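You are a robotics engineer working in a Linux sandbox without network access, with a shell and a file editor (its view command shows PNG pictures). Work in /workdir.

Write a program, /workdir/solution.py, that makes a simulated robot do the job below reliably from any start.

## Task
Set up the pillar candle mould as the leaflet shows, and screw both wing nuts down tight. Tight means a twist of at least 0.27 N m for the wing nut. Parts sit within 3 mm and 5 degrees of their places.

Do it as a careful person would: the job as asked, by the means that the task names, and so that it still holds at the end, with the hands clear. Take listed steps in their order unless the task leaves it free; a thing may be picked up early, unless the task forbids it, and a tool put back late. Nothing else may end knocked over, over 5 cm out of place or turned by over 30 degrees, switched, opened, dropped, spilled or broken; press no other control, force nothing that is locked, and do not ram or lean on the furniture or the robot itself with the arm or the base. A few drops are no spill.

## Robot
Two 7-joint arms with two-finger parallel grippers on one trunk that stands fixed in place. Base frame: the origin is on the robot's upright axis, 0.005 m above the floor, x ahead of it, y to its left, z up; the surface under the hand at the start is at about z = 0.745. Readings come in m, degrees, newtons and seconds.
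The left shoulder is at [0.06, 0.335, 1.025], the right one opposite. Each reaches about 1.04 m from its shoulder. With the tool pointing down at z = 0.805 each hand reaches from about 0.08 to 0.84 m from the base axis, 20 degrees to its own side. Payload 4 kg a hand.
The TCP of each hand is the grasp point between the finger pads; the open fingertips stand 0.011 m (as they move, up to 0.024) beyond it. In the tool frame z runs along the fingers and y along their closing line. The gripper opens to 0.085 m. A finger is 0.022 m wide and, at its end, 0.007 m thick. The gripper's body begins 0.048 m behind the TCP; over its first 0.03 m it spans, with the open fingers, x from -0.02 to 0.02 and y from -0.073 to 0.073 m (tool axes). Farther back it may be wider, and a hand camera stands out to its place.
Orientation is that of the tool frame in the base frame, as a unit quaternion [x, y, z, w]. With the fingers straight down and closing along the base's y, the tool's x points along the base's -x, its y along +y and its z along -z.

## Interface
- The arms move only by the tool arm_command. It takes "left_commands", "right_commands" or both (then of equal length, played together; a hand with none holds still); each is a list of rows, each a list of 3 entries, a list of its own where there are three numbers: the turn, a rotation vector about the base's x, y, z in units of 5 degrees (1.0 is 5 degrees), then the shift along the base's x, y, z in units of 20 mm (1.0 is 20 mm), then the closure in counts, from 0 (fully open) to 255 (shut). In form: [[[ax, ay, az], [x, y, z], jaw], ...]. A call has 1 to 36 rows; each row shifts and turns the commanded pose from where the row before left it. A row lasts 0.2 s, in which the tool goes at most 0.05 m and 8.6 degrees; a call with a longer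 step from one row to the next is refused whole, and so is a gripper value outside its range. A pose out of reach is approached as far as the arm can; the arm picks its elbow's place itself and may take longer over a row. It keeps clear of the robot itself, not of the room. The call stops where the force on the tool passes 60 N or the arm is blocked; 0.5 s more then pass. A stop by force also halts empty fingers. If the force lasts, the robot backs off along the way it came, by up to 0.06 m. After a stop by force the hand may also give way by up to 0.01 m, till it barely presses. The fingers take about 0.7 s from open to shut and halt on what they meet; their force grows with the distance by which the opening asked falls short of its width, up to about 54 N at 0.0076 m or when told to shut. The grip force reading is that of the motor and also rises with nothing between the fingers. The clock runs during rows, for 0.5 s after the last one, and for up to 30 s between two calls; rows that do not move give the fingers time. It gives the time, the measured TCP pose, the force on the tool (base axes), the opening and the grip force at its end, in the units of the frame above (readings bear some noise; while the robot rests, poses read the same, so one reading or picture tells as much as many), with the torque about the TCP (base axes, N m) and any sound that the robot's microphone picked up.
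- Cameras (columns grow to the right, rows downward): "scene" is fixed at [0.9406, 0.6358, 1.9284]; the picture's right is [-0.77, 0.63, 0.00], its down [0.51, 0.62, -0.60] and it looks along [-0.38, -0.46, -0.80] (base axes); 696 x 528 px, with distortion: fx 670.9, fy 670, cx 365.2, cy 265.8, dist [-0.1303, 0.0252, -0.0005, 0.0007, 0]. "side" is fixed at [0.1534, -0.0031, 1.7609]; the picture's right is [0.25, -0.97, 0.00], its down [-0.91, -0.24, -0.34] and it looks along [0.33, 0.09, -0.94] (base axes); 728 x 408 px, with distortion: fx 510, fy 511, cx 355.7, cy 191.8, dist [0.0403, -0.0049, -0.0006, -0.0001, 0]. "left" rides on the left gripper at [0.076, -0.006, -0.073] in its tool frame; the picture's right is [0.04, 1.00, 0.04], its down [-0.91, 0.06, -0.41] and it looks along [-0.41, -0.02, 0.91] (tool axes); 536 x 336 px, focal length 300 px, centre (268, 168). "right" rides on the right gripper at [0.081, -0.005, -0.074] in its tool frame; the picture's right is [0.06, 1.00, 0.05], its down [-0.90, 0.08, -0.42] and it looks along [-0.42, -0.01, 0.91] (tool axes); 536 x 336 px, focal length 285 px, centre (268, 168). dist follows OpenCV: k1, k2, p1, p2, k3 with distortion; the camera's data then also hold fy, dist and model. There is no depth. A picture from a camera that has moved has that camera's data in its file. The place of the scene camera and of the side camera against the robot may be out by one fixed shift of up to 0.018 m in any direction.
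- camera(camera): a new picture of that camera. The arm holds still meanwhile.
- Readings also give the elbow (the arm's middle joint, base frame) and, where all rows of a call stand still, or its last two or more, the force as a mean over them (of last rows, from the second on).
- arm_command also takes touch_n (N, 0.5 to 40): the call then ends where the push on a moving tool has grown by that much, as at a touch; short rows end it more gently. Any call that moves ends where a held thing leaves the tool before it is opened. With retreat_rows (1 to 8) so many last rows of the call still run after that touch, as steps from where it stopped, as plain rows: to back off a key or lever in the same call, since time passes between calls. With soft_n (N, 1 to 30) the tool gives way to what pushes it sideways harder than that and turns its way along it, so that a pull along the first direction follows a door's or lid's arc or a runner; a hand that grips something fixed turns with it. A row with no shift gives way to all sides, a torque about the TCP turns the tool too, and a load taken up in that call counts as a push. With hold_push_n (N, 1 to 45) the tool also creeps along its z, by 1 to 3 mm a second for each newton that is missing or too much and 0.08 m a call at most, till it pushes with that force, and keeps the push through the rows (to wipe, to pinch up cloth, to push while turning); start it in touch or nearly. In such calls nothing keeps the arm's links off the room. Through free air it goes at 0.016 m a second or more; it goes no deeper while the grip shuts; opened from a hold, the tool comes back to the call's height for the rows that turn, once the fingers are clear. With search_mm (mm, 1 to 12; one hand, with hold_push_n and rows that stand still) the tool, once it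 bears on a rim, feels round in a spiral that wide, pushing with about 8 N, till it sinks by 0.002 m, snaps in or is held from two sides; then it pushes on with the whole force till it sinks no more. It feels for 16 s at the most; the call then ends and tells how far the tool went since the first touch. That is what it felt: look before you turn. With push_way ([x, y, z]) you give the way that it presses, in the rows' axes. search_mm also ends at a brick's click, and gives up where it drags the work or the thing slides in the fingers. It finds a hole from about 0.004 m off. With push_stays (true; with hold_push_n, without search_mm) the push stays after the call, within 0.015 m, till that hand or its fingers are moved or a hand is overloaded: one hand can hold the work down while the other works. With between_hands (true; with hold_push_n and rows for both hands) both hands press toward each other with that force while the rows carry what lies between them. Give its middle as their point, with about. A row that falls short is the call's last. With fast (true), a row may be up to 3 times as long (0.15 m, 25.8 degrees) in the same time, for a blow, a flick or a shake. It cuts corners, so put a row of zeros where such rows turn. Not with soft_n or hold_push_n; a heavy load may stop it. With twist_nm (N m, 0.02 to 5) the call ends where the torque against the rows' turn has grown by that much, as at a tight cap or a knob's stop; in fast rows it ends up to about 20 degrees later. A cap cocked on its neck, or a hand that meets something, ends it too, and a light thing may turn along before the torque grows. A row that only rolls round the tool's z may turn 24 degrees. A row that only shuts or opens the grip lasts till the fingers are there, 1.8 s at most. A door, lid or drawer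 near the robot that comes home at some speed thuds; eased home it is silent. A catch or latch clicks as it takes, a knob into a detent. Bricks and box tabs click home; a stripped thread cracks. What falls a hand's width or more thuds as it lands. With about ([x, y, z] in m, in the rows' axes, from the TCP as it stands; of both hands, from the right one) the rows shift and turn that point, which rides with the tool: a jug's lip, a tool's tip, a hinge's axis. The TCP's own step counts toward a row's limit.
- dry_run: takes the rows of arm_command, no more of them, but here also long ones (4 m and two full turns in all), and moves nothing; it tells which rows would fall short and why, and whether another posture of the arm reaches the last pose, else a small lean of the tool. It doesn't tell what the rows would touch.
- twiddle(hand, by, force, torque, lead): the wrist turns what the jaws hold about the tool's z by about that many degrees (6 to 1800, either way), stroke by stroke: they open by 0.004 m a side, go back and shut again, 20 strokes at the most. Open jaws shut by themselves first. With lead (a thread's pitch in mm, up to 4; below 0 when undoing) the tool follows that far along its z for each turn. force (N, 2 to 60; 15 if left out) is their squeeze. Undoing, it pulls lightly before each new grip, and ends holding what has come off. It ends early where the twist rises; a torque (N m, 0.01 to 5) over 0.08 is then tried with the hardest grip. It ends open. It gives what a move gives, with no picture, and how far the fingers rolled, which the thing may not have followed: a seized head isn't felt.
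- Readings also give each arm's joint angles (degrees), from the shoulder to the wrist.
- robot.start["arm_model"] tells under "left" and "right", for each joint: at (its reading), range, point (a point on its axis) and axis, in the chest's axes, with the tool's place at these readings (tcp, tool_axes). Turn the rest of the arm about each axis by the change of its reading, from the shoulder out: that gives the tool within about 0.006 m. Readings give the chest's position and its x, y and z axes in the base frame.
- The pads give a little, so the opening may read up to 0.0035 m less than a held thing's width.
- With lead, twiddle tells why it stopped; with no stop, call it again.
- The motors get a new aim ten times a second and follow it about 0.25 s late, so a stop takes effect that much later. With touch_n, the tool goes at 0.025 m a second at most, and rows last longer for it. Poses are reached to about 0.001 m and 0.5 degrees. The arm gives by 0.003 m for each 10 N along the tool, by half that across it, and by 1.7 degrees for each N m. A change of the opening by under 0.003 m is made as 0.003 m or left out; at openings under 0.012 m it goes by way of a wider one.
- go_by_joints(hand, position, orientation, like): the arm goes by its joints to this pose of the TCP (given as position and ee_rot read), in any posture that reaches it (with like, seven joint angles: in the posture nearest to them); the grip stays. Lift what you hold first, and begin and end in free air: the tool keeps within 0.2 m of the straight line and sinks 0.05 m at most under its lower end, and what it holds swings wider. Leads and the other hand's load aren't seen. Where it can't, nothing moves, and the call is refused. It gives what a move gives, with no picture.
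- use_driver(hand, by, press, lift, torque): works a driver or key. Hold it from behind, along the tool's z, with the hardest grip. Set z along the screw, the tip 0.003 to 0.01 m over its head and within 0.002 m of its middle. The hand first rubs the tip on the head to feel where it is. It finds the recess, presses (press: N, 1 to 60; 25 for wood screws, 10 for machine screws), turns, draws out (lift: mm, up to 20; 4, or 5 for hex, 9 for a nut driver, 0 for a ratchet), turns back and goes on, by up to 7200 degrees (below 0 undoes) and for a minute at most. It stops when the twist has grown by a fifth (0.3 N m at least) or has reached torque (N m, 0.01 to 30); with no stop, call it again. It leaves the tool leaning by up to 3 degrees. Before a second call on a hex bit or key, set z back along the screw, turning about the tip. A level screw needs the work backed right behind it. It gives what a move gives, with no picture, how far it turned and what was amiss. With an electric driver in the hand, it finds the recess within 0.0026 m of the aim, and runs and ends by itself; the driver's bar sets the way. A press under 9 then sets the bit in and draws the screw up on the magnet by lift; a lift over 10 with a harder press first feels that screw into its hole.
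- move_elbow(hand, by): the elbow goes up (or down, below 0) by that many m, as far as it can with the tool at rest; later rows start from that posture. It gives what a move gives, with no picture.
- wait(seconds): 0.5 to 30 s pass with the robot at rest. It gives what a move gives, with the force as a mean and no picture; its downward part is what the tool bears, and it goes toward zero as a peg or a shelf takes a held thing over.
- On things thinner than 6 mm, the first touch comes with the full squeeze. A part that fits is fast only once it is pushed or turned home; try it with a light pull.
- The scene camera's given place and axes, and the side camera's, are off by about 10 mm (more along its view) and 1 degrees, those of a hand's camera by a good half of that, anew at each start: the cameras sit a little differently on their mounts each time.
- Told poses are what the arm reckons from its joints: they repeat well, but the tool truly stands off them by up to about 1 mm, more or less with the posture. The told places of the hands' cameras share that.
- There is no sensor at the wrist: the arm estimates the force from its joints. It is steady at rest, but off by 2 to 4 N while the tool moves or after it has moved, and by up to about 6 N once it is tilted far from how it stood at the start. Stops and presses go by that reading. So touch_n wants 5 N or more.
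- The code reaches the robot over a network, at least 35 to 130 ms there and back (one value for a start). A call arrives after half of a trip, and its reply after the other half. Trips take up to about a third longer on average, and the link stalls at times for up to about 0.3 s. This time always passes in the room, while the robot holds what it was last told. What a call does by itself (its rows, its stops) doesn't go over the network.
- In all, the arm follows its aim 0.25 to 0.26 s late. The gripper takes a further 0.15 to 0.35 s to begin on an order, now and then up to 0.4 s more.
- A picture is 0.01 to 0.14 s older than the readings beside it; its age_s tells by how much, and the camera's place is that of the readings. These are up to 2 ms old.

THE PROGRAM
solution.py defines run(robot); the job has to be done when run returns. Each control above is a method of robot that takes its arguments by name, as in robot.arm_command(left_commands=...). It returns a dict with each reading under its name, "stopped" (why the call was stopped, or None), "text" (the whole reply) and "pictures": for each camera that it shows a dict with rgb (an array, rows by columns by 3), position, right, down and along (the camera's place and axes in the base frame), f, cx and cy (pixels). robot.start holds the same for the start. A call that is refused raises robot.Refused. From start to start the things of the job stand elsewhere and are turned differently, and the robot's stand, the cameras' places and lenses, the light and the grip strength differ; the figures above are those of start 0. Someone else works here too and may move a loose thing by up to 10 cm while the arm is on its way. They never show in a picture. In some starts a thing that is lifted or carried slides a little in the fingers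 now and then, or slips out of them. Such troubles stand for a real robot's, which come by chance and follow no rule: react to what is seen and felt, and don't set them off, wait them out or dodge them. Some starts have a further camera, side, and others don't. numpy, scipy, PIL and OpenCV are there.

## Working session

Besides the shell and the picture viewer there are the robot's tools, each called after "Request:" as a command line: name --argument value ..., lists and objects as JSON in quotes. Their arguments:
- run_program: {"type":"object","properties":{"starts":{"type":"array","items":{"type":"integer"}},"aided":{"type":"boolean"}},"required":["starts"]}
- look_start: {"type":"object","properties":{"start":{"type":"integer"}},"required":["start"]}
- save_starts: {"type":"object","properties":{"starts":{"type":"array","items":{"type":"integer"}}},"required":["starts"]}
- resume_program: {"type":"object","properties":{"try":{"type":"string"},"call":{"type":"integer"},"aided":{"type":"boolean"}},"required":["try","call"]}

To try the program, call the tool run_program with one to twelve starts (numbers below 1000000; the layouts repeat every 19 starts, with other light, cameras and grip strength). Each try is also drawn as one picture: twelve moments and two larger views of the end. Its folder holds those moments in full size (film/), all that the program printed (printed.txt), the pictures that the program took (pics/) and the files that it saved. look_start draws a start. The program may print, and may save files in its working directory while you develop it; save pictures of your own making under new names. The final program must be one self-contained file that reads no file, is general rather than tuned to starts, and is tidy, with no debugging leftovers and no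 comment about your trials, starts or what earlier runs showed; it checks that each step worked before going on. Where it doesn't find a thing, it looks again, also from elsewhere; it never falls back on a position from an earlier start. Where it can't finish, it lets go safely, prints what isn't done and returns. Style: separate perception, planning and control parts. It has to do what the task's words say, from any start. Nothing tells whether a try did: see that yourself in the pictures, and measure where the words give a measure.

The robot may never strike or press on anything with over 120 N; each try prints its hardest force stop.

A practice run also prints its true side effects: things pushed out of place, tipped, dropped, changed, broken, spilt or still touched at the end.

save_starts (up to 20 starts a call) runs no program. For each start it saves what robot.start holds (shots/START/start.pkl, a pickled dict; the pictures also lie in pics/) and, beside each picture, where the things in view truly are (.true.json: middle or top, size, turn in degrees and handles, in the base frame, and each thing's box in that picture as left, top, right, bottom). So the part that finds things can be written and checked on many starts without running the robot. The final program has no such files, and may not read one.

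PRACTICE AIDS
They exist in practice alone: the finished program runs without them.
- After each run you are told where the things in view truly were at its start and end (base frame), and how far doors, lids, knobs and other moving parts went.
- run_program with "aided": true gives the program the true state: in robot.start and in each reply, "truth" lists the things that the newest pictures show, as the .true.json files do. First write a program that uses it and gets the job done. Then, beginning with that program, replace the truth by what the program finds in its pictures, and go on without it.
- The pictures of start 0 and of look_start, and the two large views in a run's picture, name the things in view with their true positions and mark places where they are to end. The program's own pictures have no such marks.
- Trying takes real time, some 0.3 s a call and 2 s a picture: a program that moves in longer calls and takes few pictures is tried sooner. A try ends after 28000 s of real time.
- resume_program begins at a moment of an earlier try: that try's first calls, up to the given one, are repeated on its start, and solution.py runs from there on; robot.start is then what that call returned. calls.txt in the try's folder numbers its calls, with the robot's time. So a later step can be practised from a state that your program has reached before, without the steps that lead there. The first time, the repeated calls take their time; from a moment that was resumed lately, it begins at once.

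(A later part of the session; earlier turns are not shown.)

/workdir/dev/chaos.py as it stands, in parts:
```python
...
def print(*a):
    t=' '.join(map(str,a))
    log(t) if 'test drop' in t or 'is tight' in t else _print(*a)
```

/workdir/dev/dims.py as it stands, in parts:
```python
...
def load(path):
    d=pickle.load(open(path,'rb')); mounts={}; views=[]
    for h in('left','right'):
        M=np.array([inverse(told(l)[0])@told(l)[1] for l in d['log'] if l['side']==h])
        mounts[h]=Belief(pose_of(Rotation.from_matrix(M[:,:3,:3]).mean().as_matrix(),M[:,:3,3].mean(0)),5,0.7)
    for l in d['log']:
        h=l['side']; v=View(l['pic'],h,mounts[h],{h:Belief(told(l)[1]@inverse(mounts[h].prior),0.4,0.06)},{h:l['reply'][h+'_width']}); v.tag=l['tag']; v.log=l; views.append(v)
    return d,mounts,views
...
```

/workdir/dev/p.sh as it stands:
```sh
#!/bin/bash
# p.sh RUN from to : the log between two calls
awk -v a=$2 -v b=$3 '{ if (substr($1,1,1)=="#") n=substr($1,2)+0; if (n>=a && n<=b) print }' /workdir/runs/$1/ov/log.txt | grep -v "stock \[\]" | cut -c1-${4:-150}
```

Request:
run_program --starts '[100,101,102,103,104,105,106,107,108,109,93,81]' --aided true

```text
start 100: the program ran to its end; ended at 1066 s after 669 calls; force stops 0; side effects: none; picture: runs/035_start100/film.png
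truly, at the start (base frame, m): mould base middle [0.64, 0.13, 0.805], turned 149.0 degrees; wick pin middle [0.462, 0.272, 0.81], turned 93.0 degrees; mould half middle [0.57, 0.487, 0.802], turned -93.0 degrees; mould half middle [0.503, 0.374, 0.802], turned -168.0 degrees; clamp band middle [0.466, -0.118, 0.765], turned -22.0 degrees; top bar middle [0.68, -0.136, 0.768], turned -94.0 degrees; wing nut middle [0.637, -0.256, 0.761], turned -5.0 degrees; wing nut middle [0.576, -0.118, 0.761], turned -130.0 degrees; mould half board middle [0.54, 0.401, 0.749], turned -80.0 degrees; mould clamp board middle [0.601, -0.13, 0.753], turned -94.0 degrees; mould leaflet middle [0.872, 0.152, 0.876], turned -85.0 degrees
truly, at the end (base frame, m): mould base middle [0.635, 0.129, 0.805], turned 146.0 degrees; wick pin middle [0.635, 0.129, 0.807], turned 60.0 degrees; mould half middle [0.646, 0.122, 0.802], turned -34.0 degrees; mould half middle [0.624, 0.137, 0.802], turned 146.0 degrees; clamp band middle [0.635, 0.129, 0.808], turned -34.0 degrees; top bar middle [0.635, 0.129, 0.854], turned -34.0 degrees; wing nut middle [0.684, 0.097, 0.869], turned -26.0 degrees; wing nut middle [0.587, 0.161, 0.869], turned 154.0 degrees
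#448 A wing nut is tight.
#664 A wing nut is tight.
#669 The mould is set up and both wing nuts are tight.

start 101: the program ran to its end; ended at 1159 s after 771 calls; force stops 0; side effects: none; picture: runs/035_start101/film.png
truly, at the start (base frame, m): mould base middle [0.492, 0.053, 0.814], turned 114.0 degrees; wick pin middle [0.383, 0.384, 0.818], turned -74.0 degrees; mould half middle [0.4, 0.226, 0.81], turned 104.0 degrees; mould half middle [0.516, 0.202, 0.81], turned -116.0 degrees; clamp band middle [0.476, -0.378, 0.773], turned -90.0 degrees; top bar middle [0.611, -0.253, 0.775], turned -73.0 degrees; wing nut middle [0.573, -0.382, 0.769], turned 103.0 degrees; wing nut middle [0.512, -0.147, 0.767], turned 150.0 degrees; mould clamp board middle [0.544, -0.275, 0.761], turned -80.0 degrees; mould half board middle [0.494, 0.329, 0.758], turned -79.0 degrees; mould leaflet middle [0.793, 0.038, 0.885], turned -84.0 degrees
truly, at the end (base frame, m): mould base middle [0.489, 0.052, 0.814], turned 112.0 degrees; wick pin middle [0.489, 0.052, 0.815], turned -112.0 degrees; mould half middle [0.484, 0.065, 0.81], turned 112.0 degrees; mould half middle [0.494, 0.04, 0.81], turned -68.0 degrees; clamp band middle [0.489, 0.053, 0.816], turned -68.0 degrees; top bar middle [0.49, 0.053, 0.862], turned -68.0 degrees; wing nut middle [0.511, -0.001, 0.877], turned -175.0 degrees; wing nut middle [0.467, 0.106, 0.877], turned 122.0 degrees
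#145 Setback: the part left the fingers.
#358 Setback: the nut is not where it was thought to be.
#577 A wing nut is tight.
#766 A wing nut is tight.
#771 The mould is set up and both wing nuts are tight.

start 102: the program ran to its end; ended at 1426 s after 1080 calls; force stops 0; side effects: none; picture: runs/035_start102/film.png
truly, at the start (base frame, m): mould base middle [0.608, -0.101, 0.808], turned 161.0 degrees; wick pin middle [0.683, 0.164, 0.813], turned -101.0 degrees; mould half middle [0.531, 0.287, 0.804], turned -38.0 degrees; mould half middle [0.589, 0.037, 0.759], turned -172.0 degrees; clamp band middle [0.486, -0.426, 0.768], turned 35.0 degrees; top bar middle [0.626, -0.369, 0.771], turned -91.0 degrees; wing nut middle [0.596, -0.215, 0.752], turned 41.0 degrees; wing nut middle [0.4, -0.43, 0.754], turned 77.0 degrees; mould clamp board middle [0.549, -0.367, 0.756], turned -91.0 degrees; mould half board middle [0.603, 0.239, 0.751], turned -98.0 degrees
truly, at the end (base frame, m): mould base middle [0.593, -0.112, 0.808], turned 162.0 degrees; wick pin middle [0.593, -0.112, 0.809], turned -135.0 degrees; mould half middle [0.606, -0.116, 0.805], turned -18.0 degrees; mould half middle [0.581, -0.108, 0.805], turned 162.0 degrees; clamp band middle [0.593, -0.112, 0.81], turned -18.0 degrees; top bar middle [0.593, -0.112, 0.857], turned 162.0 degrees; wing nut middle [0.537, -0.093, 0.872], turned 141.0 degrees; wing nut middle [0.65, -0.13, 0.872], turned 66.0 degrees
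#241 Setback: the band is no longer where it was.
#256 Setback: the band is not where it was thought to be.
#832 A wing nut is tight.
#867 Setback: the nut is not where it was thought to be.
#1075 A wing nut is tight.
#1080 The mould is set up and both wing nuts are tight.

start 103: the program ran to its end; ended at 959 s after 620 calls; force stops 0; side effects: none; picture: runs/035_start103/film.png
truly, at the start (base frame, m): mould base middle [0.518, -0.137, 0.822], turned 160.0 degrees; wick pin middle [0.557, 0.172, 0.827], turned 50.0 degrees; mould half middle [0.565, 0.061, 0.818], turned -48.0 degrees; mould half middle [0.432, 0.245, 0.818], turned -98.0 degrees; clamp band middle [0.352, -0.443, 0.781], turned 147.0 degrees; top bar middle [0.559, -0.368, 0.784], turned 86.0 degrees; wing nut middle [0.443, -0.288, 0.776], turned -143.0 degrees; wing nut middle [0.424, -0.411, 0.776], turned -134.0 degrees; mould half board middle [0.464, 0.148, 0.764], turned -82.0 degrees; mould clamp board middle [0.47, -0.393, 0.768], turned -72.0 degrees; mould leaflet middle [0.751, -0.119, 0.891], turned -91.0 degrees
truly, at the end (base frame, m): mould base middle [0.507, -0.143, 0.822], turned 159.0 degrees; wick pin middle [0.506, -0.143, 0.824], turned 29.0 degrees; mould half middle [0.519, -0.148, 0.819], turned -21.0 degrees; mould half middle [0.494, -0.138, 0.819], turned 159.0 degrees; clamp band middle [0.507, -0.143, 0.825], turned 159.0 degrees; top bar middle [0.507, -0.143, 0.873], turned -21.0 degrees; wing nut middle [0.563, -0.165, 0.888], turned 70.0 degrees; wing nut middle [0.45, -0.122, 0.888], turned 79.0 degrees; mould clamp board middle [0.47, -0.393, 0.768], turned -72.0 degrees
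#431 A wing nut is tight.
#615 A wing nut is tight.
#620 The mould is set up and both wing nuts are tight.

start 104: the program ran to its end; ended at 1097 s after 728 calls; force stops 0; side effects: none; picture: runs/035_start104/film.png
truly, at the start (base frame, m): mould base middle [0.577, 0.153, 0.808], turned -164.0 degrees; wick pin middle [0.412, 0.509, 0.814], turned 102.0 degrees; mould half middle [0.517, 0.48, 0.806], turned -84.0 degrees; mould half middle [0.578, 0.329, 0.806], turned -119.0 degrees; clamp band middle [0.453, -0.232, 0.77], turned 61.0 degrees; top bar middle [0.681, -0.182, 0.773], turned -76.0 degrees; wing nut middle [0.474, -0.161, 0.765], turned 169.0 degrees; wing nut middle [0.574, -0.162, 0.766], turned 99.0 degrees; mould clamp board middle [0.598, -0.202, 0.758], turned -76.0 degrees; mould half board middle [0.532, 0.434, 0.754], turned -97.0 degrees; mould leaflet middle [0.838, 0.043, 0.881], turned -85.0 degrees
truly, at the end (base frame, m): mould base middle [0.568, 0.151, 0.808], turned -159.0 degrees; wick pin middle [0.568, 0.151, 0.81], turned 63.0 degrees; mould half middle [0.58, 0.156, 0.805], turned 22.0 degrees; mould half middle [0.556, 0.147, 0.805], turned -158.0 degrees; clamp band middle [0.569, 0.151, 0.811], turned -159.0 degrees; top bar middle [0.568, 0.152, 0.856], turned -159.0 degrees; wing nut middle [0.515, 0.13, 0.871], turned 157.0 degrees; wing nut middle [0.621, 0.172, 0.871], turned 93.0 degrees
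#475 A wing nut is tight.
#723 A wing nut is tight.
#728 The mould is set up and both wing nuts are tight.

start 105: the program ran to its end; ended at 1050 s after 685 calls; force stops 0; side effects: none; picture: runs/035_start105/film.png
truly, at the start (base frame, m): mould base middle [0.441, -0.041, 0.815], turned -100.0 degrees; wick pin middle [0.396, 0.144, 0.82], turned -162.0 degrees; mould half middle [0.521, 0.188, 0.81], turned -33.0 degrees; mould half middle [0.567, 0.322, 0.81], turned 44.0 degrees; clamp band middle [0.396, -0.226, 0.769], turned 133.0 degrees; top bar middle [0.5, -0.344, 0.769], turned 24.0 degrees; wing nut middle [0.433, -0.466, 0.765], turned -2.0 degrees; wing nut middle [0.516, -0.239, 0.763], turned -93.0 degrees; mould clamp board middle [0.43, -0.355, 0.757], turned -99.0 degrees; mould half board middle [0.472, 0.222, 0.754], turned -105.0 degrees; mould leaflet middle [0.716, -0.101, 0.881], turned -92.0 degrees
truly, at the end (base frame, m): mould base middle [0.433, -0.053, 0.815], turned -107.0 degrees; mould half middle [0.437, -0.04, 0.812], turned 73.0 degrees; mould half middle [0.429, -0.067, 0.812], turned -107.0 degrees; clamp band middle [0.433, -0.054, 0.818], turned -107.0 degrees; top bar middle [0.432, -0.054, 0.868], turned 73.0 degrees; wing nut middle [0.452, 0.007, 0.884], turned 58.0 degrees; wing nut middle [0.414, -0.114, 0.884], turned 49.0 degrees; mould clamp board middle [0.43, -0.355, 0.757], turned -99.0 degrees
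#424 A wing nut is tight.
#681 A wing nut is tight.
#685 The mould is set up and both wing nuts are tight.

start 106: the program ran to its end; ended at 978 s after 645 calls; force stops 0; side effects: none; picture: runs/035_start106/film.png
truly, at the start (base frame, m): mould base middle [0.444, -0.151, 0.819], turned -122.0 degrees; wick pin middle [0.387, 0.237, 0.823], turned 26.0 degrees; mould half middle [0.598, 0.148, 0.814], turned -2.0 degrees; mould half middle [0.374, 0.133, 0.814], turned 44.0 degrees; clamp band middle [0.516, -0.329, 0.776], turned -98.0 degrees; top bar middle [0.55, -0.461, 0.776], turned -137.0 degrees; wing nut middle [0.388, -0.41, 0.771], turned 49.0 degrees; wing nut middle [0.43, -0.498, 0.771], turned 15.0 degrees; mould clamp board middle [0.473, -0.44, 0.764], turned -93.0 degrees; mould half board middle [0.478, 0.145, 0.76], turned -97.0 degrees; mould leaflet middle [0.757, -0.151, 0.888], turned -94.0 degrees
truly, at the end (base frame, m): mould base middle [0.445, -0.151, 0.819], turned -122.0 degrees; wick pin middle [0.445, -0.151, 0.82], turned 6.0 degrees; mould half middle [0.438, -0.163, 0.816], turned -122.0 degrees; mould half middle [0.452, -0.14, 0.816], turned 58.0 degrees; clamp band middle [0.445, -0.151, 0.821], turned -122.0 degrees; top bar middle [0.444, -0.151, 0.869], turned 58.0 degrees; wing nut middle [0.477, -0.099, 0.885], turned 21.0 degrees; wing nut middle [0.413, -0.202, 0.885], turned 5.0 degrees; black bag middle [0.231, 0.713, 0.953], its own corners [[0.087, 0.526, 0.953], [0.35, 0.51, 0.956], [0.375, 0.908, 0.953], [0.112, 0.925, 0.953]], 100% lying open
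#465 A wing nut is tight.
#505 Setback: the nut is not where it was thought to be.
#640 A wing nut is tight.
#645 The mould is set up and both wing nuts are tight.

start 107: the program ran to its end; ended at 1016 s after 681 calls; force stops 0; side effects: none; picture: runs/035_start107/film.png
truly, at the start (base frame, m): mould base middle [0.581, -0.038, 0.82], turned 15.0 degrees; wick pin middle [0.659, 0.268, 0.825], turned 163.0 degrees; mould half middle [0.563, 0.327, 0.816], turned -63.0 degrees; mould half middle [0.531, 0.268, 0.816], turned 14.0 degrees; clamp band middle [0.558, -0.218, 0.78], turned 127.0 degrees; top bar middle [0.633, -0.332, 0.779], turned -40.0 degrees; wing nut middle [0.438, -0.414, 0.776], turned -11.0 degrees; wing nut middle [0.459, -0.218, 0.776], turned -17.0 degrees; mould clamp board middle [0.567, -0.323, 0.768], turned -98.0 degrees; mould half board middle [0.654, 0.272, 0.764], turned -98.0 degrees
truly, at the end (base frame, m): mould base middle [0.581, -0.038, 0.82], turned 14.0 degrees; wick pin middle [0.581, -0.038, 0.821], turned 118.0 degrees; mould half middle [0.568, -0.041, 0.817], turned -166.0 degrees; mould half middle [0.594, -0.034, 0.817], turned 14.0 degrees; clamp band middle [0.581, -0.038, 0.822], turned -166.0 degrees; top bar middle [0.581, -0.038, 0.868], turned 15.0 degrees; wing nut middle [0.637, -0.024, 0.883], turned 142.0 degrees; wing nut middle [0.524, -0.052, 0.883], turned -100.0 degrees
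#446 A wing nut is tight.
#676 A wing nut is tight.
#681 The mould is set up and both wing nuts are tight.

start 108: the program ran to its end; ended at 1046 s after 731 calls; force stops 0; side effects: none; picture: runs/035_start108/film.png
truly, at the start (base frame, m): mould base middle [0.524, -0.129, 0.821], turned -99.0 degrees; wick pin middle [0.53, 0.095, 0.826], turned 24.0 degrees; mould half middle [0.482, 0.238, 0.817], turned 143.0 degrees; mould half middle [0.391, 0.107, 0.817], turned -132.0 degrees; clamp band middle [0.391, -0.379, 0.78], turned -65.0 degrees; top bar middle [0.587, -0.368, 0.782], turned -86.0 degrees; wing nut middle [0.381, -0.285, 0.776], turned 63.0 degrees; wing nut middle [0.484, -0.523, 0.765], turned 173.0 degrees; mould half board middle [0.514, 0.143, 0.764], turned -97.0 degrees; mould clamp board middle [0.507, -0.374, 0.768], turned -86.0 degrees; mould leaflet middle [0.795, -0.123, 0.891], turned -94.0 degrees
truly, at the end (base frame, m): mould base middle [0.517, -0.134, 0.821], turned -101.0 degrees; wick pin middle [0.517, -0.134, 0.823], turned 12.0 degrees; mould half middle [0.52, -0.121, 0.818], turned 79.0 degrees; mould half middle [0.515, -0.147, 0.818], turned -101.0 degrees; clamp band middle [0.518, -0.134, 0.824], turned 79.0 degrees; top bar middle [0.517, -0.133, 0.871], turned -101.0 degrees; wing nut middle [0.506, -0.192, 0.886], turned -64.0 degrees; wing nut middle [0.529, -0.076, 0.886], turned -49.0 degrees; black bag middle [0.257, 0.709, 0.957], its own corners [[0.116, 0.52, 0.957], [0.379, 0.507, 0.96], [0.399, 0.906, 0.957], [0.135, 0.919, 0.957]], 100% lying open
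#144 Setback: the part left the fingers.
#502 A wing nut is tight.
#511 Setback: the nut is not where it was thought to be.
#726 A wing nut is tight.
#731 The mould is set up and both wing nuts are tight.

start 109: the program ran to its end; ended at 1000 s after 644 calls; force stops 0; side effects: none; picture: runs/035_start109/film.png
truly, at the start (base frame, m): mould base middle [0.525, 0.068, 0.812], turned -46.0 degrees; wick pin middle [0.576, 0.431, 0.816], turned 77.0 degrees; mould half middle [0.677, 0.355, 0.807], turned 179.0 degrees; mould half middle [0.457, 0.396, 0.807], turned 154.0 degrees; clamp band middle [0.437, -0.279, 0.766], turned 35.0 degrees; top bar middle [0.637, -0.217, 0.768], turned -77.0 degrees; wing nut middle [0.447, -0.1, 0.751], turned -8.0 degrees; wing nut middle [0.604, -0.101, 0.761], turned -163.0 degrees; mould clamp board middle [0.554, -0.236, 0.754], turned -77.0 degrees; mould half board middle [0.555, 0.345, 0.75], turned -84.0 degrees; mould leaflet middle [0.828, 0.089, 0.877], turned -89.0 degrees
truly, at the end (base frame, m): mould base middle [0.524, 0.068, 0.812], turned -46.0 degrees; wick pin middle [0.524, 0.068, 0.813], turned 15.0 degrees; mould half middle [0.514, 0.078, 0.808], turned 134.0 degrees; mould half middle [0.534, 0.058, 0.808], turned -46.0 degrees; clamp band middle [0.524, 0.068, 0.814], turned 134.0 degrees; top bar middle [0.524, 0.068, 0.864], turned -46.0 degrees; wing nut middle [0.569, 0.023, 0.881], turned -56.0 degrees; wing nut middle [0.48, 0.113, 0.881], turned 123.0 degrees
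#438 A wing nut is tight.
#640 A wing nut is tight.
#644 The mould is set up and both wing nuts are tight.

start 93: the program ran to its end; ended at 992 s after 645 calls; force stops 0; side effects: none; picture: runs/035_start93/film.png
truly, at the start (base frame, m): mould base middle [0.627, -0.06, 0.82], turned 40.0 degrees; wick pin middle [0.749, 0.293, 0.824], turned -15.0 degrees; mould half middle [0.679, 0.142, 0.815], turned -69.0 degrees; mould half middle [0.584, 0.319, 0.815], turned -23.0 degrees; clamp band middle [0.465, -0.402, 0.776], turned 173.0 degrees; top bar middle [0.64, -0.357, 0.778], turned -103.0 degrees; wing nut middle [0.421, -0.309, 0.765], turned 83.0 degrees; wing nut middle [0.675, -0.398, 0.772], turned -129.0 degrees; mould clamp board middle [0.565, -0.34, 0.764], turned -103.0 degrees; mould half board middle [0.618, 0.22, 0.759], turned -103.0 degrees
truly, at the end (base frame, m): mould base middle [0.627, -0.06, 0.82], turned 40.0 degrees; wick pin middle [0.627, -0.06, 0.821], turned -77.0 degrees; mould half middle [0.616, -0.069, 0.816], turned -140.0 degrees; mould half middle [0.638, -0.051, 0.816], turned 40.0 degrees; clamp band middle [0.627, -0.06, 0.822], turned -139.0 degrees; top bar middle [0.627, -0.06, 0.872], turned -139.0 degrees; wing nut middle [0.579, -0.1, 0.888], turned 77.0 degrees; wing nut middle [0.674, -0.02, 0.888], turned -105.0 degrees
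#69 Setback: the part left the fingers.
#448 A wing nut is tight.
#641 A wing nut is tight.
#645 The mould is set up and both wing nuts are tight.

start 81: the program ran to its end; ended at 1143 s after 735 calls; force stops 0; side effects: none; picture: runs/035_start81/film.png
truly, at the start (base frame, m): mould base middle [0.64, 0.13, 0.805], turned 149.0 degrees; wick pin middle [0.462, 0.272, 0.81], turned 93.0 degrees; mould half middle [0.57, 0.487, 0.802], turned -93.0 degrees; mould half middle [0.503, 0.374, 0.802], turned -168.0 degrees; clamp band middle [0.466, -0.118, 0.765], turned -22.0 degrees; top bar middle [0.681, -0.135, 0.768], turned -94.0 degrees; wing nut middle [0.637, -0.256, 0.761], turned -5.0 degrees; wing nut middle [0.576, -0.118, 0.761], turned -130.0 degrees; mould half board middle [0.54, 0.401, 0.749], turned -80.0 degrees; mould clamp board middle [0.601, -0.13, 0.753], turned -94.0 degrees; mould leaflet middle [0.872, 0.152, 0.876], turned -85.0 degrees
truly, at the end (base frame, m): mould base middle [0.644, 0.135, 0.805], turned 146.0 degrees; wick pin middle [0.644, 0.135, 0.807], turned 72.0 degrees; mould half middle [0.655, 0.128, 0.802], turned -34.0 degrees; mould half middle [0.633, 0.142, 0.802], turned 146.0 degrees; clamp band middle [0.644, 0.135, 0.808], turned -34.0 degrees; top bar middle [0.644, 0.135, 0.854], turned -34.0 degrees; wing nut middle [0.595, 0.167, 0.869], turned -19.0 degrees; wing nut middle [0.692, 0.102, 0.869], turned -23.0 degrees
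#111 Setback: the part left the fingers.
#348 Setback: the nut is not where it was thought to be.
#549 A wing nut is tight.
#730 A wing nut is tight.
#735 The mould is set up and both wing nuts are tight.
```

```bash
cd /workdir; python3 - <<'EOF'
import pickle,numpy as np
d=pickle.load(open('runs/035_start105/tape.pkl','rb'))
L=[(i,[(t['name'],np.round(np.array(t['centre'])*1000).astype(int).tolist(),t['tilt']) for t in r['truth'] if t['name'] in('mould base','wick pin')]) for i,(n,k,r) in enumerate(d['rec'],1) if n=='camera' and any(t['name']=='wick pin' for t in r['truth'])]
print(L[-1])
EOF
for a in "101 318 372" "106 470 520" "108 503 530" "81 300 365"; do set -- $a; echo == $1; grep -m1 stock runs/035_start$1/ov/log.txt | grep -o "'nut.*"; dev/p.sh 035_start$1 $2 $3 | grep -v "confirm True" | cut -c1-150; done
```

```text
(669, [('mould base', [432, -52, 815], 0), ('wick pin', [432, -52, 817], 0)])
== 101
'nut [573.7 -382.] t95', 'nut [510.9 -147.3] t101']
#321 493s seat True bar 0.77 [-0.2 -0.6 0.2] err [-0.5 0.2 -0.4] t2/0 mould True 0.78 [0.4 0.4 0.] 0.2 err [-0.1 0.1 -1.3] pin 0.29 half 0.72 half 0.7
A bar is in its seat.
#327 501s relocate nut 0.62 2 moved [-0.9 0.2 0.3] err [-0.1 0.2 0.1] t98/97
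#327 501s plan right w36.5 lean 31>42 seat None to [562.1 -355.8 766.9] t26 4s
#338 521s pick w36.3 [0.8 0. 1.5]
#345 530s load nut 0.57 [-0.1 0. -0.1] [0. 0.2 0.1] err [-1.1 0.4 0.1] t44/43
#348 542s feel True [1. 0.5 7.7] f [-2. 0.9 0.7]
#358 556s relocate nut 0.00 2 moved [-0.7 0.2 0.5] err [-60.7 -22.8 1.2] t0/0
Setback: the nut is not where it was thought to be.
#365 562s stock ['nut [625.9 -334.7] t0']
#371 569s relocate nut 0.72 2 moved [0.6 0.9 0.5] err [-0.5 0.5 -0.1] t142/142
#371 569s plan left w36.5 lean 21>36 seat None to [513.9 -197.3 773.6] t114 6s
== 106
'nut [429. -499.3] t114', 'nut [387.1 -411.2] t116']
#475 731s relocate nut 0.61 2 moved [0.9 1.3 1.1] err [0. 0.1 0.3] t114/114
#475 731s plan right w38.1 lean 31>57 seat None to [394.3 -403.9 770.] t26 4s
#486 752s pick w38.0 [1.6 -0.1 1.]
#492 762s load nut 0.76 [-0. -0.1 -0.5] [-0.2 0.5 0.8] err [0.1 0.5 -0.3] t47/46
#494 766s feel True [0.1 0.3 6.7] f [2.9 -3.8 1.6]
#505 779s relocate nut 0.00 2 moved [0. 0. -0.] err [-18. 70. 1.1] t0/0
Setback: the nut is not where it was thought to be.
#512 786s stock ['nut [410. -478.2] t0']
#518 793s relocate nut 0.74 2 moved [-0.2 0.3 0.7] err [-0.2 0.1 0.8] t0/0
#518 793s plan right w38.1 lean 0>0 seat 0 to [477.3 -99.2 880.7] t0 0s
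== 108
'nut [380.3 -284.8] t105', 'nut [483.8 -522.7] t113']
#511 744s relocate nut 0.08 2 moved [-2.6 11.1 -5.] err [37.1 50.4 -2.8] t109/114
Setback: the nut is not where it was thought to be.
#518 752s stock ['nut [443. -562.] t116']
#524 758s relocate nut 0.73 2 moved [0.7 0.3 0.5] err [-0.3 0.3 -0.4] t114/114
#524 758s plan right w37.4 lean 54>34 seat None to [448. -568.3 762.4] t26 4s
== 81
'nut [576. -118.7] t114', 'nut [636.4 -256.5] t107']
#306 474s seat True bar 0.76 [-0.1 0.5 0.9] err [-0.4 -0.6 0.5] t3/0 mould True 0.72 [-0.2 -0.2 1.] -0.1 err [-0.2 -0.1 -0.2] pin 0.38 half 0.63 half 
A bar is in its seat.
#312 483s relocate nut 0.74 2 moved [-0.1 1.2 0.4] err [-0.1 0.5 -0.7] t113/114
#312 483s plan left w36.6 lean 61>38 seat None to [577.3 -115.8 756.6] t14 4s
#324 508s pick w36.4 [-0.1 0.1 0.1]
#330 518s load nut 0.81 [0.6 -0. 1.3] [-0.1 -13.7 0.2] err [-0.5 -0.5 -0.8] t28/26
#332 522s feel True [0.1 -0.4 8.5] f [-0.5 -0.9 -0.6]
#342 534s relocate nut 0.32 2 moved [0.7 -0.5 -0.2] err [-36.3 -50.5 -0.3] t0/0
#345 541s relocate nut 0.22 3 moved [0.7 -0.5 -0.1] err [-36.3 -50.5 -0.3] t0/0
#348 549s relocate nut 0.17 4 moved [0.6 -0.5 -0.3] err [-36.4 -50.5 -0.4] t0/0
Setback: the nut is not where it was thought to be.
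#355 558s stock ['nut [613.4 -67.9] t0']
#364 572s relocate nut 0.65 2 moved [-0.3 -0.5 1.3] err [-0.9 -1.1 -0.3] t114/114
#364 572s plan right w36.6 lean 39>49 seat None to [533.5 -48. 758.1] t26 4s
```

```bash
cd /workdir; dev/p.sh 035_start102 0 900 | grep -E "plan|stock|Setback|relocate nut|pick" | cut -c1-130 | awk 'NR>12' | head -70
```

```text
#241 403s pick w64.8 [-0.1 0.5 -24.7]
Setback: the band is no longer where it was.
Setback: the band is not where it was thought to be.
#263 428s stock ['band [561.9 -436.4] t0']
#269 436s plan right w54.5 lean 0>0 seat 0 to [607.7 -101. 800.] t0 1s
#276 446s pick w54.4 [0.8 -0.3 -0.3]
#305 485s plan right w19.1 lean 0>0 seat 0 to [608.1 -101.3 852.7] t0 0s
#312 498s pick w19.2 [0.1 0.4 -0.1]
#339 538s relocate nut 0.74 2 moved [-0.3 -0. -1.1] err [-0.9 -0.2 -0.1] t97/97
#339 538s plan right rough w34.7 lean 4>4 seat None to [519.2 -284.2 765.3] t97 9s
#350 567s pick w30.7 [-0.6 0.1 1.]
#610 725s relocate nut 0.72 2 moved [5.7 6. -1.] err [-0.3 0. 0.1] t113/114
#610 725s plan right w37.2 lean 31>57 seat None to [530. -287.7 760.8] t26 4s
#619 742s pick w37.4 [0.4 0.2 0.2]
#640 777s relocate nut 0.72 2 moved [-7.7 3.9 0.3] err [-0.7 -0.1 -0.] t0/0
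#640 777s plan right w37.2 lean 0>0 seat 0 to [552.1 -82.3 868.9] t0 0s
#647 789s pick w37.4 [0.1 -0.3 -0.4]
#841 1074s relocate nut 0.67 2 moved [-0.5 -0.1 -0.7] err [-0.1 0.5 0.6] t91/90
#841 1074s plan right rough w36.3 lean 1>1 seat None to [459.8 -428. 765.6] t91 5s
#851 1094s pick w15.2 [0.1 -0. 1.2]
#867 1112s relocate nut 0.07 2 moved [-9.8 4.9 4.7] err [33.2 -1.1 2.1] t91/0
Setback: the nut is not where it was thought to be.
#874 1121s stock ['nut [426. -424.1] t0']
#880 1127s relocate nut 0.68 2 moved [0.3 0. 0.7] err [-0.7 -0.1 0.3] t0/0
#880 1127s plan right w37.2 lean 0>0 seat 1 to [658.3 -118.9 868.9] t0 0s
#888 1142s pick w37.4 [0.3 -0.6 -0.2]
```

```bash
cd /workdir; dev/p.sh 035_start102 340 620 | cut -c1-220 | head -120
```

```text
#345 561s confirm True 0.69 [0.1 0.3 0.4] err [-0.8 0. 0.3] t97/97
#350 567s pick w30.7 [-0.6 0.1 1.]
#354 570s load nut 0.14 [0. 0. 0.] [0. 0. 0.] err [-1.4 0.4 1.1] t97/98
#356 572s load nut 0.14 [0. 0. 0.] [0. 0. 0.] err [-1.4 0.4 0.2] t97/98
#358 573s load nut 0.14 [0. 0. 0.] [0. 0. 0.] err [-1.4 0.4 0.2] t97/98
#360 574s load nut 0.14 [0. 0. 0.] [0. 0. 0.] err [-1.4 0.4 0.2] t97/98
#362 575s load nut 0.14 [0. 0. 0.] [0. 0. 0.] err [-1.3 0.4 0.2] t97/98
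#364 576s load nut 0.14 [0. 0. 0.] [0. 0. 0.] err [-1.4 0.4 0.2] t97/98
#366 577s load nut 0.14 [0. 0. 0.] [0. 0. 0.] err [-1.4 0.4 0.2] t97/98
#368 578s load nut 0.14 [0. 0. 0.] [0. 0. 0.] err [-1.4 0.4 0.2] t97/98
#370 580s load nut 0.15 [0. 0. 0.] [0. 0. 0.] err [-1.4 0.4 0.2] t97/98
#372 581s load nut 0.14 [0. 0. 0.] [0. 0. 0.] err [-1.3 0.4 0.2] t97/98
#374 582s load nut 0.14 [0. 0. 0.] [0. 0. 0.] err [-1.4 0.4 0.2] t97/98
#376 583s load nut 0.15 [0. 0. 0.] [0. 0. 0.] err [-1.3 0.4 0.2] t97/98
#378 584s load nut 0.14 [0. 0. 0.] [0. 0. 0.] err [-1.4 0.4 0.2] t97/98
#380 585s load nut 0.14 [0. 0. 0.] [0. 0. 0.] err [-1.4 0.4 0.2] t97/98
#382 586s load nut 0.14 [0. 0. 0.] [0. 0. 0.] err [-1.4 0.4 0.2] t97/98
#384 588s load nut 0.14 [0. 0. 0.] [0. 0. 0.] err [-1.4 0.4 0.2] t97/98
#386 589s load nut 0.14 [0. 0. 0.] [0. 0. 0.] err [-1.3 0.4 0.2] t97/98
#388 590s load nut 0.14 [0. 0. 0.] [0. 0. 0.] err [-1.4 0.4 0.2] t97/98
#390 591s load nut 0.14 [0. 0. 0.] [0. 0. 0.] err [-1.3 0.4 0.2] t97/98
#392 592s load nut 0.14 [0. 0. 0.] [0. 0. 0.] err [-1.4 0.4 0.2] t97/98
#394 593s load nut 0.14 [0. 0. 0.] [0. 0. 0.] err [-1.3 0.4 0.2] t97/98
#396 595s load nut 0.14 [0. 0. 0.] [0. 0. 0.] err [-1.4 0.4 0.2] t97/98
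#398 596s load nut 0.14 [0. 0. 0.] [0. 0. 0.] err [-1.3 0.4 0.2] t97/98
#400 597s load nut 0.14 [0. 0. 0.] [0. 0. 0.] err [-1.4 0.4 0.2] t97/98
#402 598s load nut 0.13 [0. 0. 0.] [0. 0. 0.] err [-1.4 0.4 0.2] t97/98
#404 599s load nut 0.14 [0. 0. 0.] [0. 0. 0.] err [-1.4 0.4 0.2] t97/98
#406 600s load nut 0.14 [0. 0. 0.] [0. 0. 0.] err [-1.4 0.4 0.2] t97/98
#408 601s load nut 0.14 [0. 0. 0.] [0. 0. 0.] err [-1.3 0.4 0.2] t97/98
#410 602s load nut 0.14 [0. 0. 0.] [0. 0. 0.] err [-1.4 0.4 0.2] t97/98
#412 604s load nut 0.13 [0. 0. 0.] [0. 0. 0.] err [-1.4 0.4 0.2] t97/98
#414 605s load nut 0.14 [0. 0. 0.] [0. 0. 0.] err [-1.4 0.4 0.2] t97/98
#416 606s load nut 0.13 [0. 0. 0.] [0. 0. 0.] err [-1.3 0.4 0.2] t97/98
#418 607s load nut 0.13 [0. 0. 0.] [0. 0. 0.] err [-1.4 0.4 0.2] t97/98
#420 608s load nut 0.14 [0. 0. 0.] [0. 0. 0.] err [-1.4 0.4 0.2] t97/98
#422 609s load nut 0.14 [0. 0. 0.] [0. 0. 0.] err [-1.3 0.4 0.2] t97/98
#424 610s load nut 0.13 [0. 0. 0.] [0. 0. 0.] err [-1.4 0.4 0.2] t97/98
#426 612s load nut 0.14 [0. 0. 0.] [0. 0. 0.] err [-1.3 0.4 0.2] t97/98
#428 613s load nut 0.14 [0. 0. 0.] [0. 0. 0.] err [-1.4 0.4 0.2] t97/98
#430 614s load nut 0.14 [0. 0. 0.] [0. 0. 0.] err [-1.4 0.4 0.2] t97/98
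#432 615s load nut 0.14 [0. 0. 0.] [0. 0. 0.] err [-1.4 0.4 0.2] t97/98
#434 616s load nut 0.14 [0. 0. 0.] [0. 0. 0.] err [-1.4 0.4 0.2] t97/98
#436 617s load nut 0.13 [0. 0. 0.] [0. 0. 0.] err [-1.3 0.4 0.2] t97/97
#438 618s load nut 0.14 [0. 0. 0.] [0. 0. 0.] err [-1.4 0.4 0.2] t97/97
#440 620s load nut 0.14 [0. 0. 0.] [0. 0. 0.] err [-1.3 0.4 0.2] t97/97
#442 621s load nut 0.13 [0. 0. 0.] [0. 0. 0.] err [-1.4 0.4 0.2] t97/97
#444 622s load nut 0.14 [0. 0. 0.] [0. 0. 0.] err [-1.4 0.4 0.2] t97/97
#446 623s load nut 0.14 [0. 0. 0.] [0. 0. 0.] err [-1.3 0.4 0.2] t97/97
#448 624s load nut 0.14 [0. 0. 0.] [0. 0. 0.] err [-1.4 0.4 0.2] t97/97
#450 625s load nut 0.13 [0. 0. 0.] [0. 0. 0.] err [-1.3 0.4 0.2] t97/97
#452 626s load nut 0.13 [0. 0. 0.] [0. 0. 0.] err [-1.4 0.4 0.2] t97/97
#454 628s load nut 0.13 [0. 0. 0.] [0. 0. 0.] err [-1.4 0.4 0.2] t97/97
#456 629s load nut 0.14 [0. 0. 0.] [0. 0. 0.] err [-1.3 0.4 0.2] t97/97
#458 630s load nut 0.14 [0. 0. 0.] [0. 0. 0.] err [-1.4 0.4 0.2] t97/97
#460 631s load nut 0.14 [0. 0. 0.] [0. 0. 0.] err [-1.3 0.4 0.2] t97/97
#462 632s load nut 0.14 [0. 0. 0.] [0. 0. 0.] err [-1.4 0.4 0.2] t97/97
#464 633s load nut 0.13 [0. 0. 0.] [0. 0. 0.] err [-1.4 0.4 0.2] t97/97
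#466 634s load nut 0.13 [0. 0. 0.] [0. 0. 0.] err [-1.4 0.4 0.2] t97/97
#468 636s load nut 0.13 [0. 0. 0.] [0. 0. 0.] err [-1.4 0.4 0.2] t97/97
#470 637s load nut 0.13 [0. 0. 0.] [0. 0. 0.] err [-1.4 0.4 0.2] t97/97
#472 638s load nut 0.12 [0. 0. 0.] [0. 0. 0.] err [-1.4 0.4 0.2] t97/97
#474 639s load nut 0.12 [0. 0. 0.] [0. 0. 0.] err [-1.3 0.4 0.2] t97/97
#476 640s load nut 0.12 [0. 0. 0.] [0. 0. 0.] err [-1.4 0.4 0.2] t97/97
#478 641s load nut 0.13 [0. 0. 0.] [0. 0. 0.] err [-1.3 0.4 0.2] t97/97
#480 643s load nut 0.12 [0. 0. 0.] [0. 0. 0.] err [-1.4 0.4 0.2] t97/97
#482 644s load nut 0.12 [0. 0. 0.] [0. 0. 0.] err [-1.4 0.4 0.2] t97/97
#484 645s load nut 0.13 [0. 0. 0.] [0. 0. 0.] err [-1.3 0.4 0.2] t97/97
#486 646s load nut 0.12 [0. 0. 0.] [0. 0. 0.] err [-1.4 0.4 0.2] t97/97
#488 647s load nut 0.12 [0. 0. 0.] [0. 0. 0.] err [-1.3 0.4 0.2] t97/97
#490 648s load nut 0.12 [0. 0. 0.] [0. 0. 0.] err [-1.4 0.4 0.2] t97/97
#492 650s load nut 0.12 [0. 0. 0.] [0. 0. 0.] err [-1.3 0.4 0.2] t97/97
#494 651s load nut 0.11 [0. 0. 0.] [0. 0. 0.] err [-1.4 0.4 0.2] t97/97
#496 652s load nut 0.11 [0. 0. 0.] [0. 0. 0.] err [-1.3 0.4 0.2] t97/97
#498 653s load nut 0.12 [0. 0. 0.] [0. 0. 0.] err [-1.4 0.4 0.2] t97/97
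#500 654s load nut 0.12 [0. 0. 0.] [0. 0. 0.] err [-1.4 0.4 0.2] t97/97
#502 655s load nut 0.12 [0. 0. 0.] [0. 0. 0.] err [-1.3 0.4 0.2] t97/97
#504 656s load nut 0.11 [0. 0. 0.] [0. 0. 0.] err [-1.4 0.4 0.2] t97/97
#506 658s load nut 0.12 [0. 0. 0.] [0. 0. 0.] err [-1.3 0.4 0.2] t97/97
#508 659s load nut 0.11 [0. 0. 0.] [0. 0. 0.] err [-1.4 0.4 0.2] t97/97
#510 660s load nut 0.12 [0. 0. 0.] [0. 0. 0.] err [-1.4 0.4 0.2] t97/97
#512 661s load nut 0.12 [0. 0. 0.] [0. 0. 0.] err [-1.4 0.4 0.2] t97/97
#514 662s load nut 0.12 [0. 0. 0.] [0. 0. 0.] err [-1.4 0.4 0.2] t97/97
#516 663s load nut 0.12 [0. 0. 0.] [0. 0. 0.] err [-1.3 0.4 0.2] t97/97
#518 664s load nut 0.11 [0. 0. 0.] [0. 0. 0.] err [-1.4 0.4 0.2] t97/97
#520 666s load nut 0.11 [0. 0. 0.] [0. 0. 0.] err [-1.3 0.4 0.2] t97/97
#522 667s load nut 0.11 [0. 0. 0.] [0. 0. 0.] err [-1.4 0.4 0.2] t97/97
#524 668s load nut 0.12 [0. 0. 0.] [0. 0. 0.] err [-1.3 0.4 0.2] t97/97
#526 669s load nut 0.11 [0. 0. 0.] [0. 0. 0.] err [-1.4 0.4 0.2] t97/97
#528 670s load nut 0.11 [0. 0. 0.] [0. 0. 0.] err [-1.4 0.4 0.2] t97/97
#530 671s load nut 0.10 [0. 0. 0.] [0. 0. 0.] err [-1.3 0.4 0.2] t97/97
#532 672s load nut 0.11 [0. 0. 0.] [0. 0. 0.] err [-1.4 0.4 0.2] t97/97
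#534 674s load nut 0.11 [0. 0. 0.] [0. 0. 0.] err [-1.3 0.4 0.2] t97/97
#536 675s load nut 0.11 [0. 0. 0.] [0. 0. 0.] err [-1.4 0.4 0.2] t97/97
#538 676s load nut 0.11 [0. 0. 0.] [0. 0. 0.] err [-1.3 0.4 0.2] t97/97
#540 677s load nut 0.11 [0. 0. 0.] [0. 0. 0.] err [-1.4 0.4 0.2] t97/97
#542 678s load nut 0.11 [0. 0. 0.] [0. 0. 0.] err [-1.4 0.4 0.2] t97/97
#544 679s load nut 0.11 [0. 0. 0.] [0. 0. 0.] err [-1.4 0.4 0.2] t97/97
#546 681s load nut 0.10 [0. 0. 0.] [0. 0. 0.] err [-1.4 0.4 0.2] t97/97
#548 682s load nut 0.11 [0. 0. 0.] [0. 0. 0.] err [-1.4 0.4 0.2] t97/97
#550 683s load nut 0.11 [0. 0. 0.] [0. 0. 0.] err [-1.3 0.4 0.2] t97/97
#552 684s load nut 0.11 [0. 0. 0.] [0. 0. 0.] err [-1.4 0.4 0.2] t97/97
#554 686s load nut 0.11 [0. 0. 0.] [0. 0. 0.] err [-1.4 0.4 0.2] t97/97
#556 687s load nut 0.11 [0. 0. 0.] [0. 0. 0.] err [-1.4 0.4 0.2] t97/97
#558 688s load nut 0.11 [0. 0. 0.] [0. 0. 0.] err [-1.4 0.4 0.2] t97/97
#560 689s load nut 0.11 [0. 0. 0.] [0. 0. 0.] err [-1.4 0.4 0.2] t97/97
#562 690s load nut 0.11 [0. 0. 0.] [0. 0. 0.] err [-1.4 0.4 0.2] t97/97
#564 691s load nut 0.12 [0. 0. 0.] [0. 0. 0.] err [-1.3 0.4 0.2] t97/97
#566 692s load nut 0.12 [0. 0. 0.] [0. 0. 0.] err [-1.4 0.4 0.2] t97/97
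#568 694s load nut 0.11 [0. 0. 0.] [0. 0. 0.] err [-1.3 0.4 0.2] t97/97
#570 695s load nut 0.12 [0. 0. 0.] [0. 0. 0.] err [-1.4 0.4 0.2] t97/97
#572 696s load nut 0.11 [0. 0. 0.] [0. 0. 0.] err [-1.4 0.4 0.2] t97/97
#574 697s load nut 0.11 [0. 0. 0.] [0. 0. 0.] err [-1.4 0.4 0.2] t97/97
#576 698s load nut 0.11 [0. 0. 0.] [0. 0. 0.] err [-1.4 0.4 0.2] t97/97
#578 700s load nut 0.11 [0. 0. 0.] [0. 0. 0.] err [-1.4 0.4 0.2] t97/97
#580 701s load nut 0.11 [0. 0. 0.] [0. 0. 0.] err [-1.4 0.4 0.2] t97/97
#582 702s load nut 0.11 [0. 0. 0.] [0. 0. 0.] err [-1.3 0.4 0.2] t97/97
#584 703s load nut 0.12 [0. 0. 0.] [0. 0. 0.] err [-1.4 0.4 0.2] t97/97
#586 704s load nut 0.12 [0. 0. 0.] [0. 0. 0.] err [-1.3 0.4 0.2] t97/97
#588 705s load nut 0.12 [0. 0. 0.] [0. 0. 0.] err [-1.4 0.4 0.2] t97/97
```

```bash
cd /workdir; cat dev/src/h1_crew.py
```

```text
CLEAR = 0.19
PARKED = [0, -25, 0, 110, 0, 90, 0]
SURVEY = [[0, -10, 0, 100, 0, 64, 0], [0, -10, 0, 100, 0, 46, 0], [35, -5, 0, 95, 0, 47, 0]]


class Crew:
    """Both arms, of which one moves over the table while the other is parked."""

    def __init__(self, robot):
        self.arms = [Arm(robot, side) for side in ("left", "right")]
        self.active, self.scene = None, None

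    def take_posture(self, arm, joints):
        arm.jump(arm.kinematics.forward(joints), joints)

    def survey(self, swing_by):
        """Pictures of the whole table from high up."""
        views = []
        for arm in self.arms:
            self.take_posture(arm, PARKED)
        for arm in self.arms:
            for joints in SURVEY:
                self.take_posture(arm, np.add(joints, [swing_by, 0, 0, 0, 0, 0, 3 * swing_by]))
                views.append(arm.look())
            self.take_posture(arm, PARKED)
        return views

    def rise(self, arm, above):
        """Lifts the tool to this height over the table, or as near to it as the arm reaches."""
        for lift in np.arange(self.scene.table.height + above - arm.aim[2, 3], 0.005, -0.02):
            goal = within_reach(arm.kinematics, shift(Z * lift) @ arm.aim)
            if goal is not None:
                arm.line(goal, 0.03)
                arm.aim = arm.pose
                return

    def park(self, arm):
        self.rise(arm, 0.29)
        self.take_posture(arm, PARKED)

    def use(self, arm):
        """Parks the arm that is out, unless it is this one."""
        if self.active not in (None, arm):
            self.park(self.active)
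        self.active = arm

    def obstacles(self, arm, headroom=0.0):
        parked = [Body("hand", shape, Belief(other.kinematics.forward(PARKED)))
                  for other in self.arms if other is not arm for shape in (PALM, fingers(WIDE_OPEN))]
        return self.scene.obstacles(headroom=headroom) + parked

    def hop(self, arm, goal, headroom=0.0):
        """Goes to the goal. A load is looked at before the last leg, which is planned anew if it has slid down."""
        self.use(arm)
        routes = find_routes(arm, goal, self.obstacles(arm, headroom), self.scene.table)
        if not routes:
            raise NoWay("there is no clear way")
        for route in routes:
            arm.climb(route)
            load = arm.load
            if load and route is routes[-1] and self._load_has_slid(arm):
                self.hop(arm, goal @ shift(load.middle - arm.load.middle), headroom)
                return
            arm.follow(route)

    def _load_has_slid(self, arm):
        seen = self.scene.follow_load(arm.look(), arm.load)
        before, now = (apply(arm.pose @ load.pose, load.shape.skin)[:, 2].min() for load in (arm.load, seen))
        if before - now > 4 * MM:
            arm.load = seen
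        if before - now > 12 * MM:
            raise Trouble(f"the {seen.kind} is sliding out of the fingers")
        return arm.load is seen

    def travel(self, arm, goal):
        """Goes to the goal directly or, failing that, by way of the parking place."""
        try:
            self.hop(arm, goal)
        except NoWay:
            self.park(arm)
            self.hop(arm, goal)

    def look_at(self, target, distance, slant, earlier, arms=None, headroom=0.0, **aim):
        """A picture of the target that differs from the earlier ones, by the handiest of the arms."""
        def handiness(arm):
            return np.linalg.norm(arm.kinematics.shoulder - target) - 0.15 * (arm is self.active)

        for arm in sorted(arms or self.arms, key=handiness):
            goals = viewpoints(arm, target, distance, slant, self.obstacles(arm, headroom), earlier, **aim)
            for goal in itertools.islice(goals, 8):
                with contextlib.suppress(NoWay):
                    self.hop(arm, goal, headroom)
                    return arm.look()
        raise NoWay("no camera can get there")

    def look_over(self, target, count, distance=0.33, slant=20, arms=None):
        """Pictures of a place from several sides, taken from over all that may stand there."""
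        views = []
        for _ in range(count):
            views.append(self.look_at(target, distance, slant, views, arms, TALLEST, asides=(0,)))
        return views

    def get_bearings(self):
        """Finds the base and the furniture, and calibrates both cameras."""
        views = []
        for swing_by in (0, 10, -10):
            views += self.survey(swing_by)
            base = find_base(views, TABLE_HEIGHT)
            if base:
                break
        else:
            raise Trouble("the mould's base is not to be seen")
        self.scene = scene = Scene(views, base)
        left, right = self.arms
        right.kinematics.elbow_room = 0.2
        left.kinematics.elbow_room = np.clip(scene.table.left_end - 0.075 - left.kinematics.shoulder[1], 0.055, 0.2)
        scene.measure([view for arm in (right, left) for view in self.look_over(base.middle, 4, 0.23, 30, [arm])])
        return scene
```

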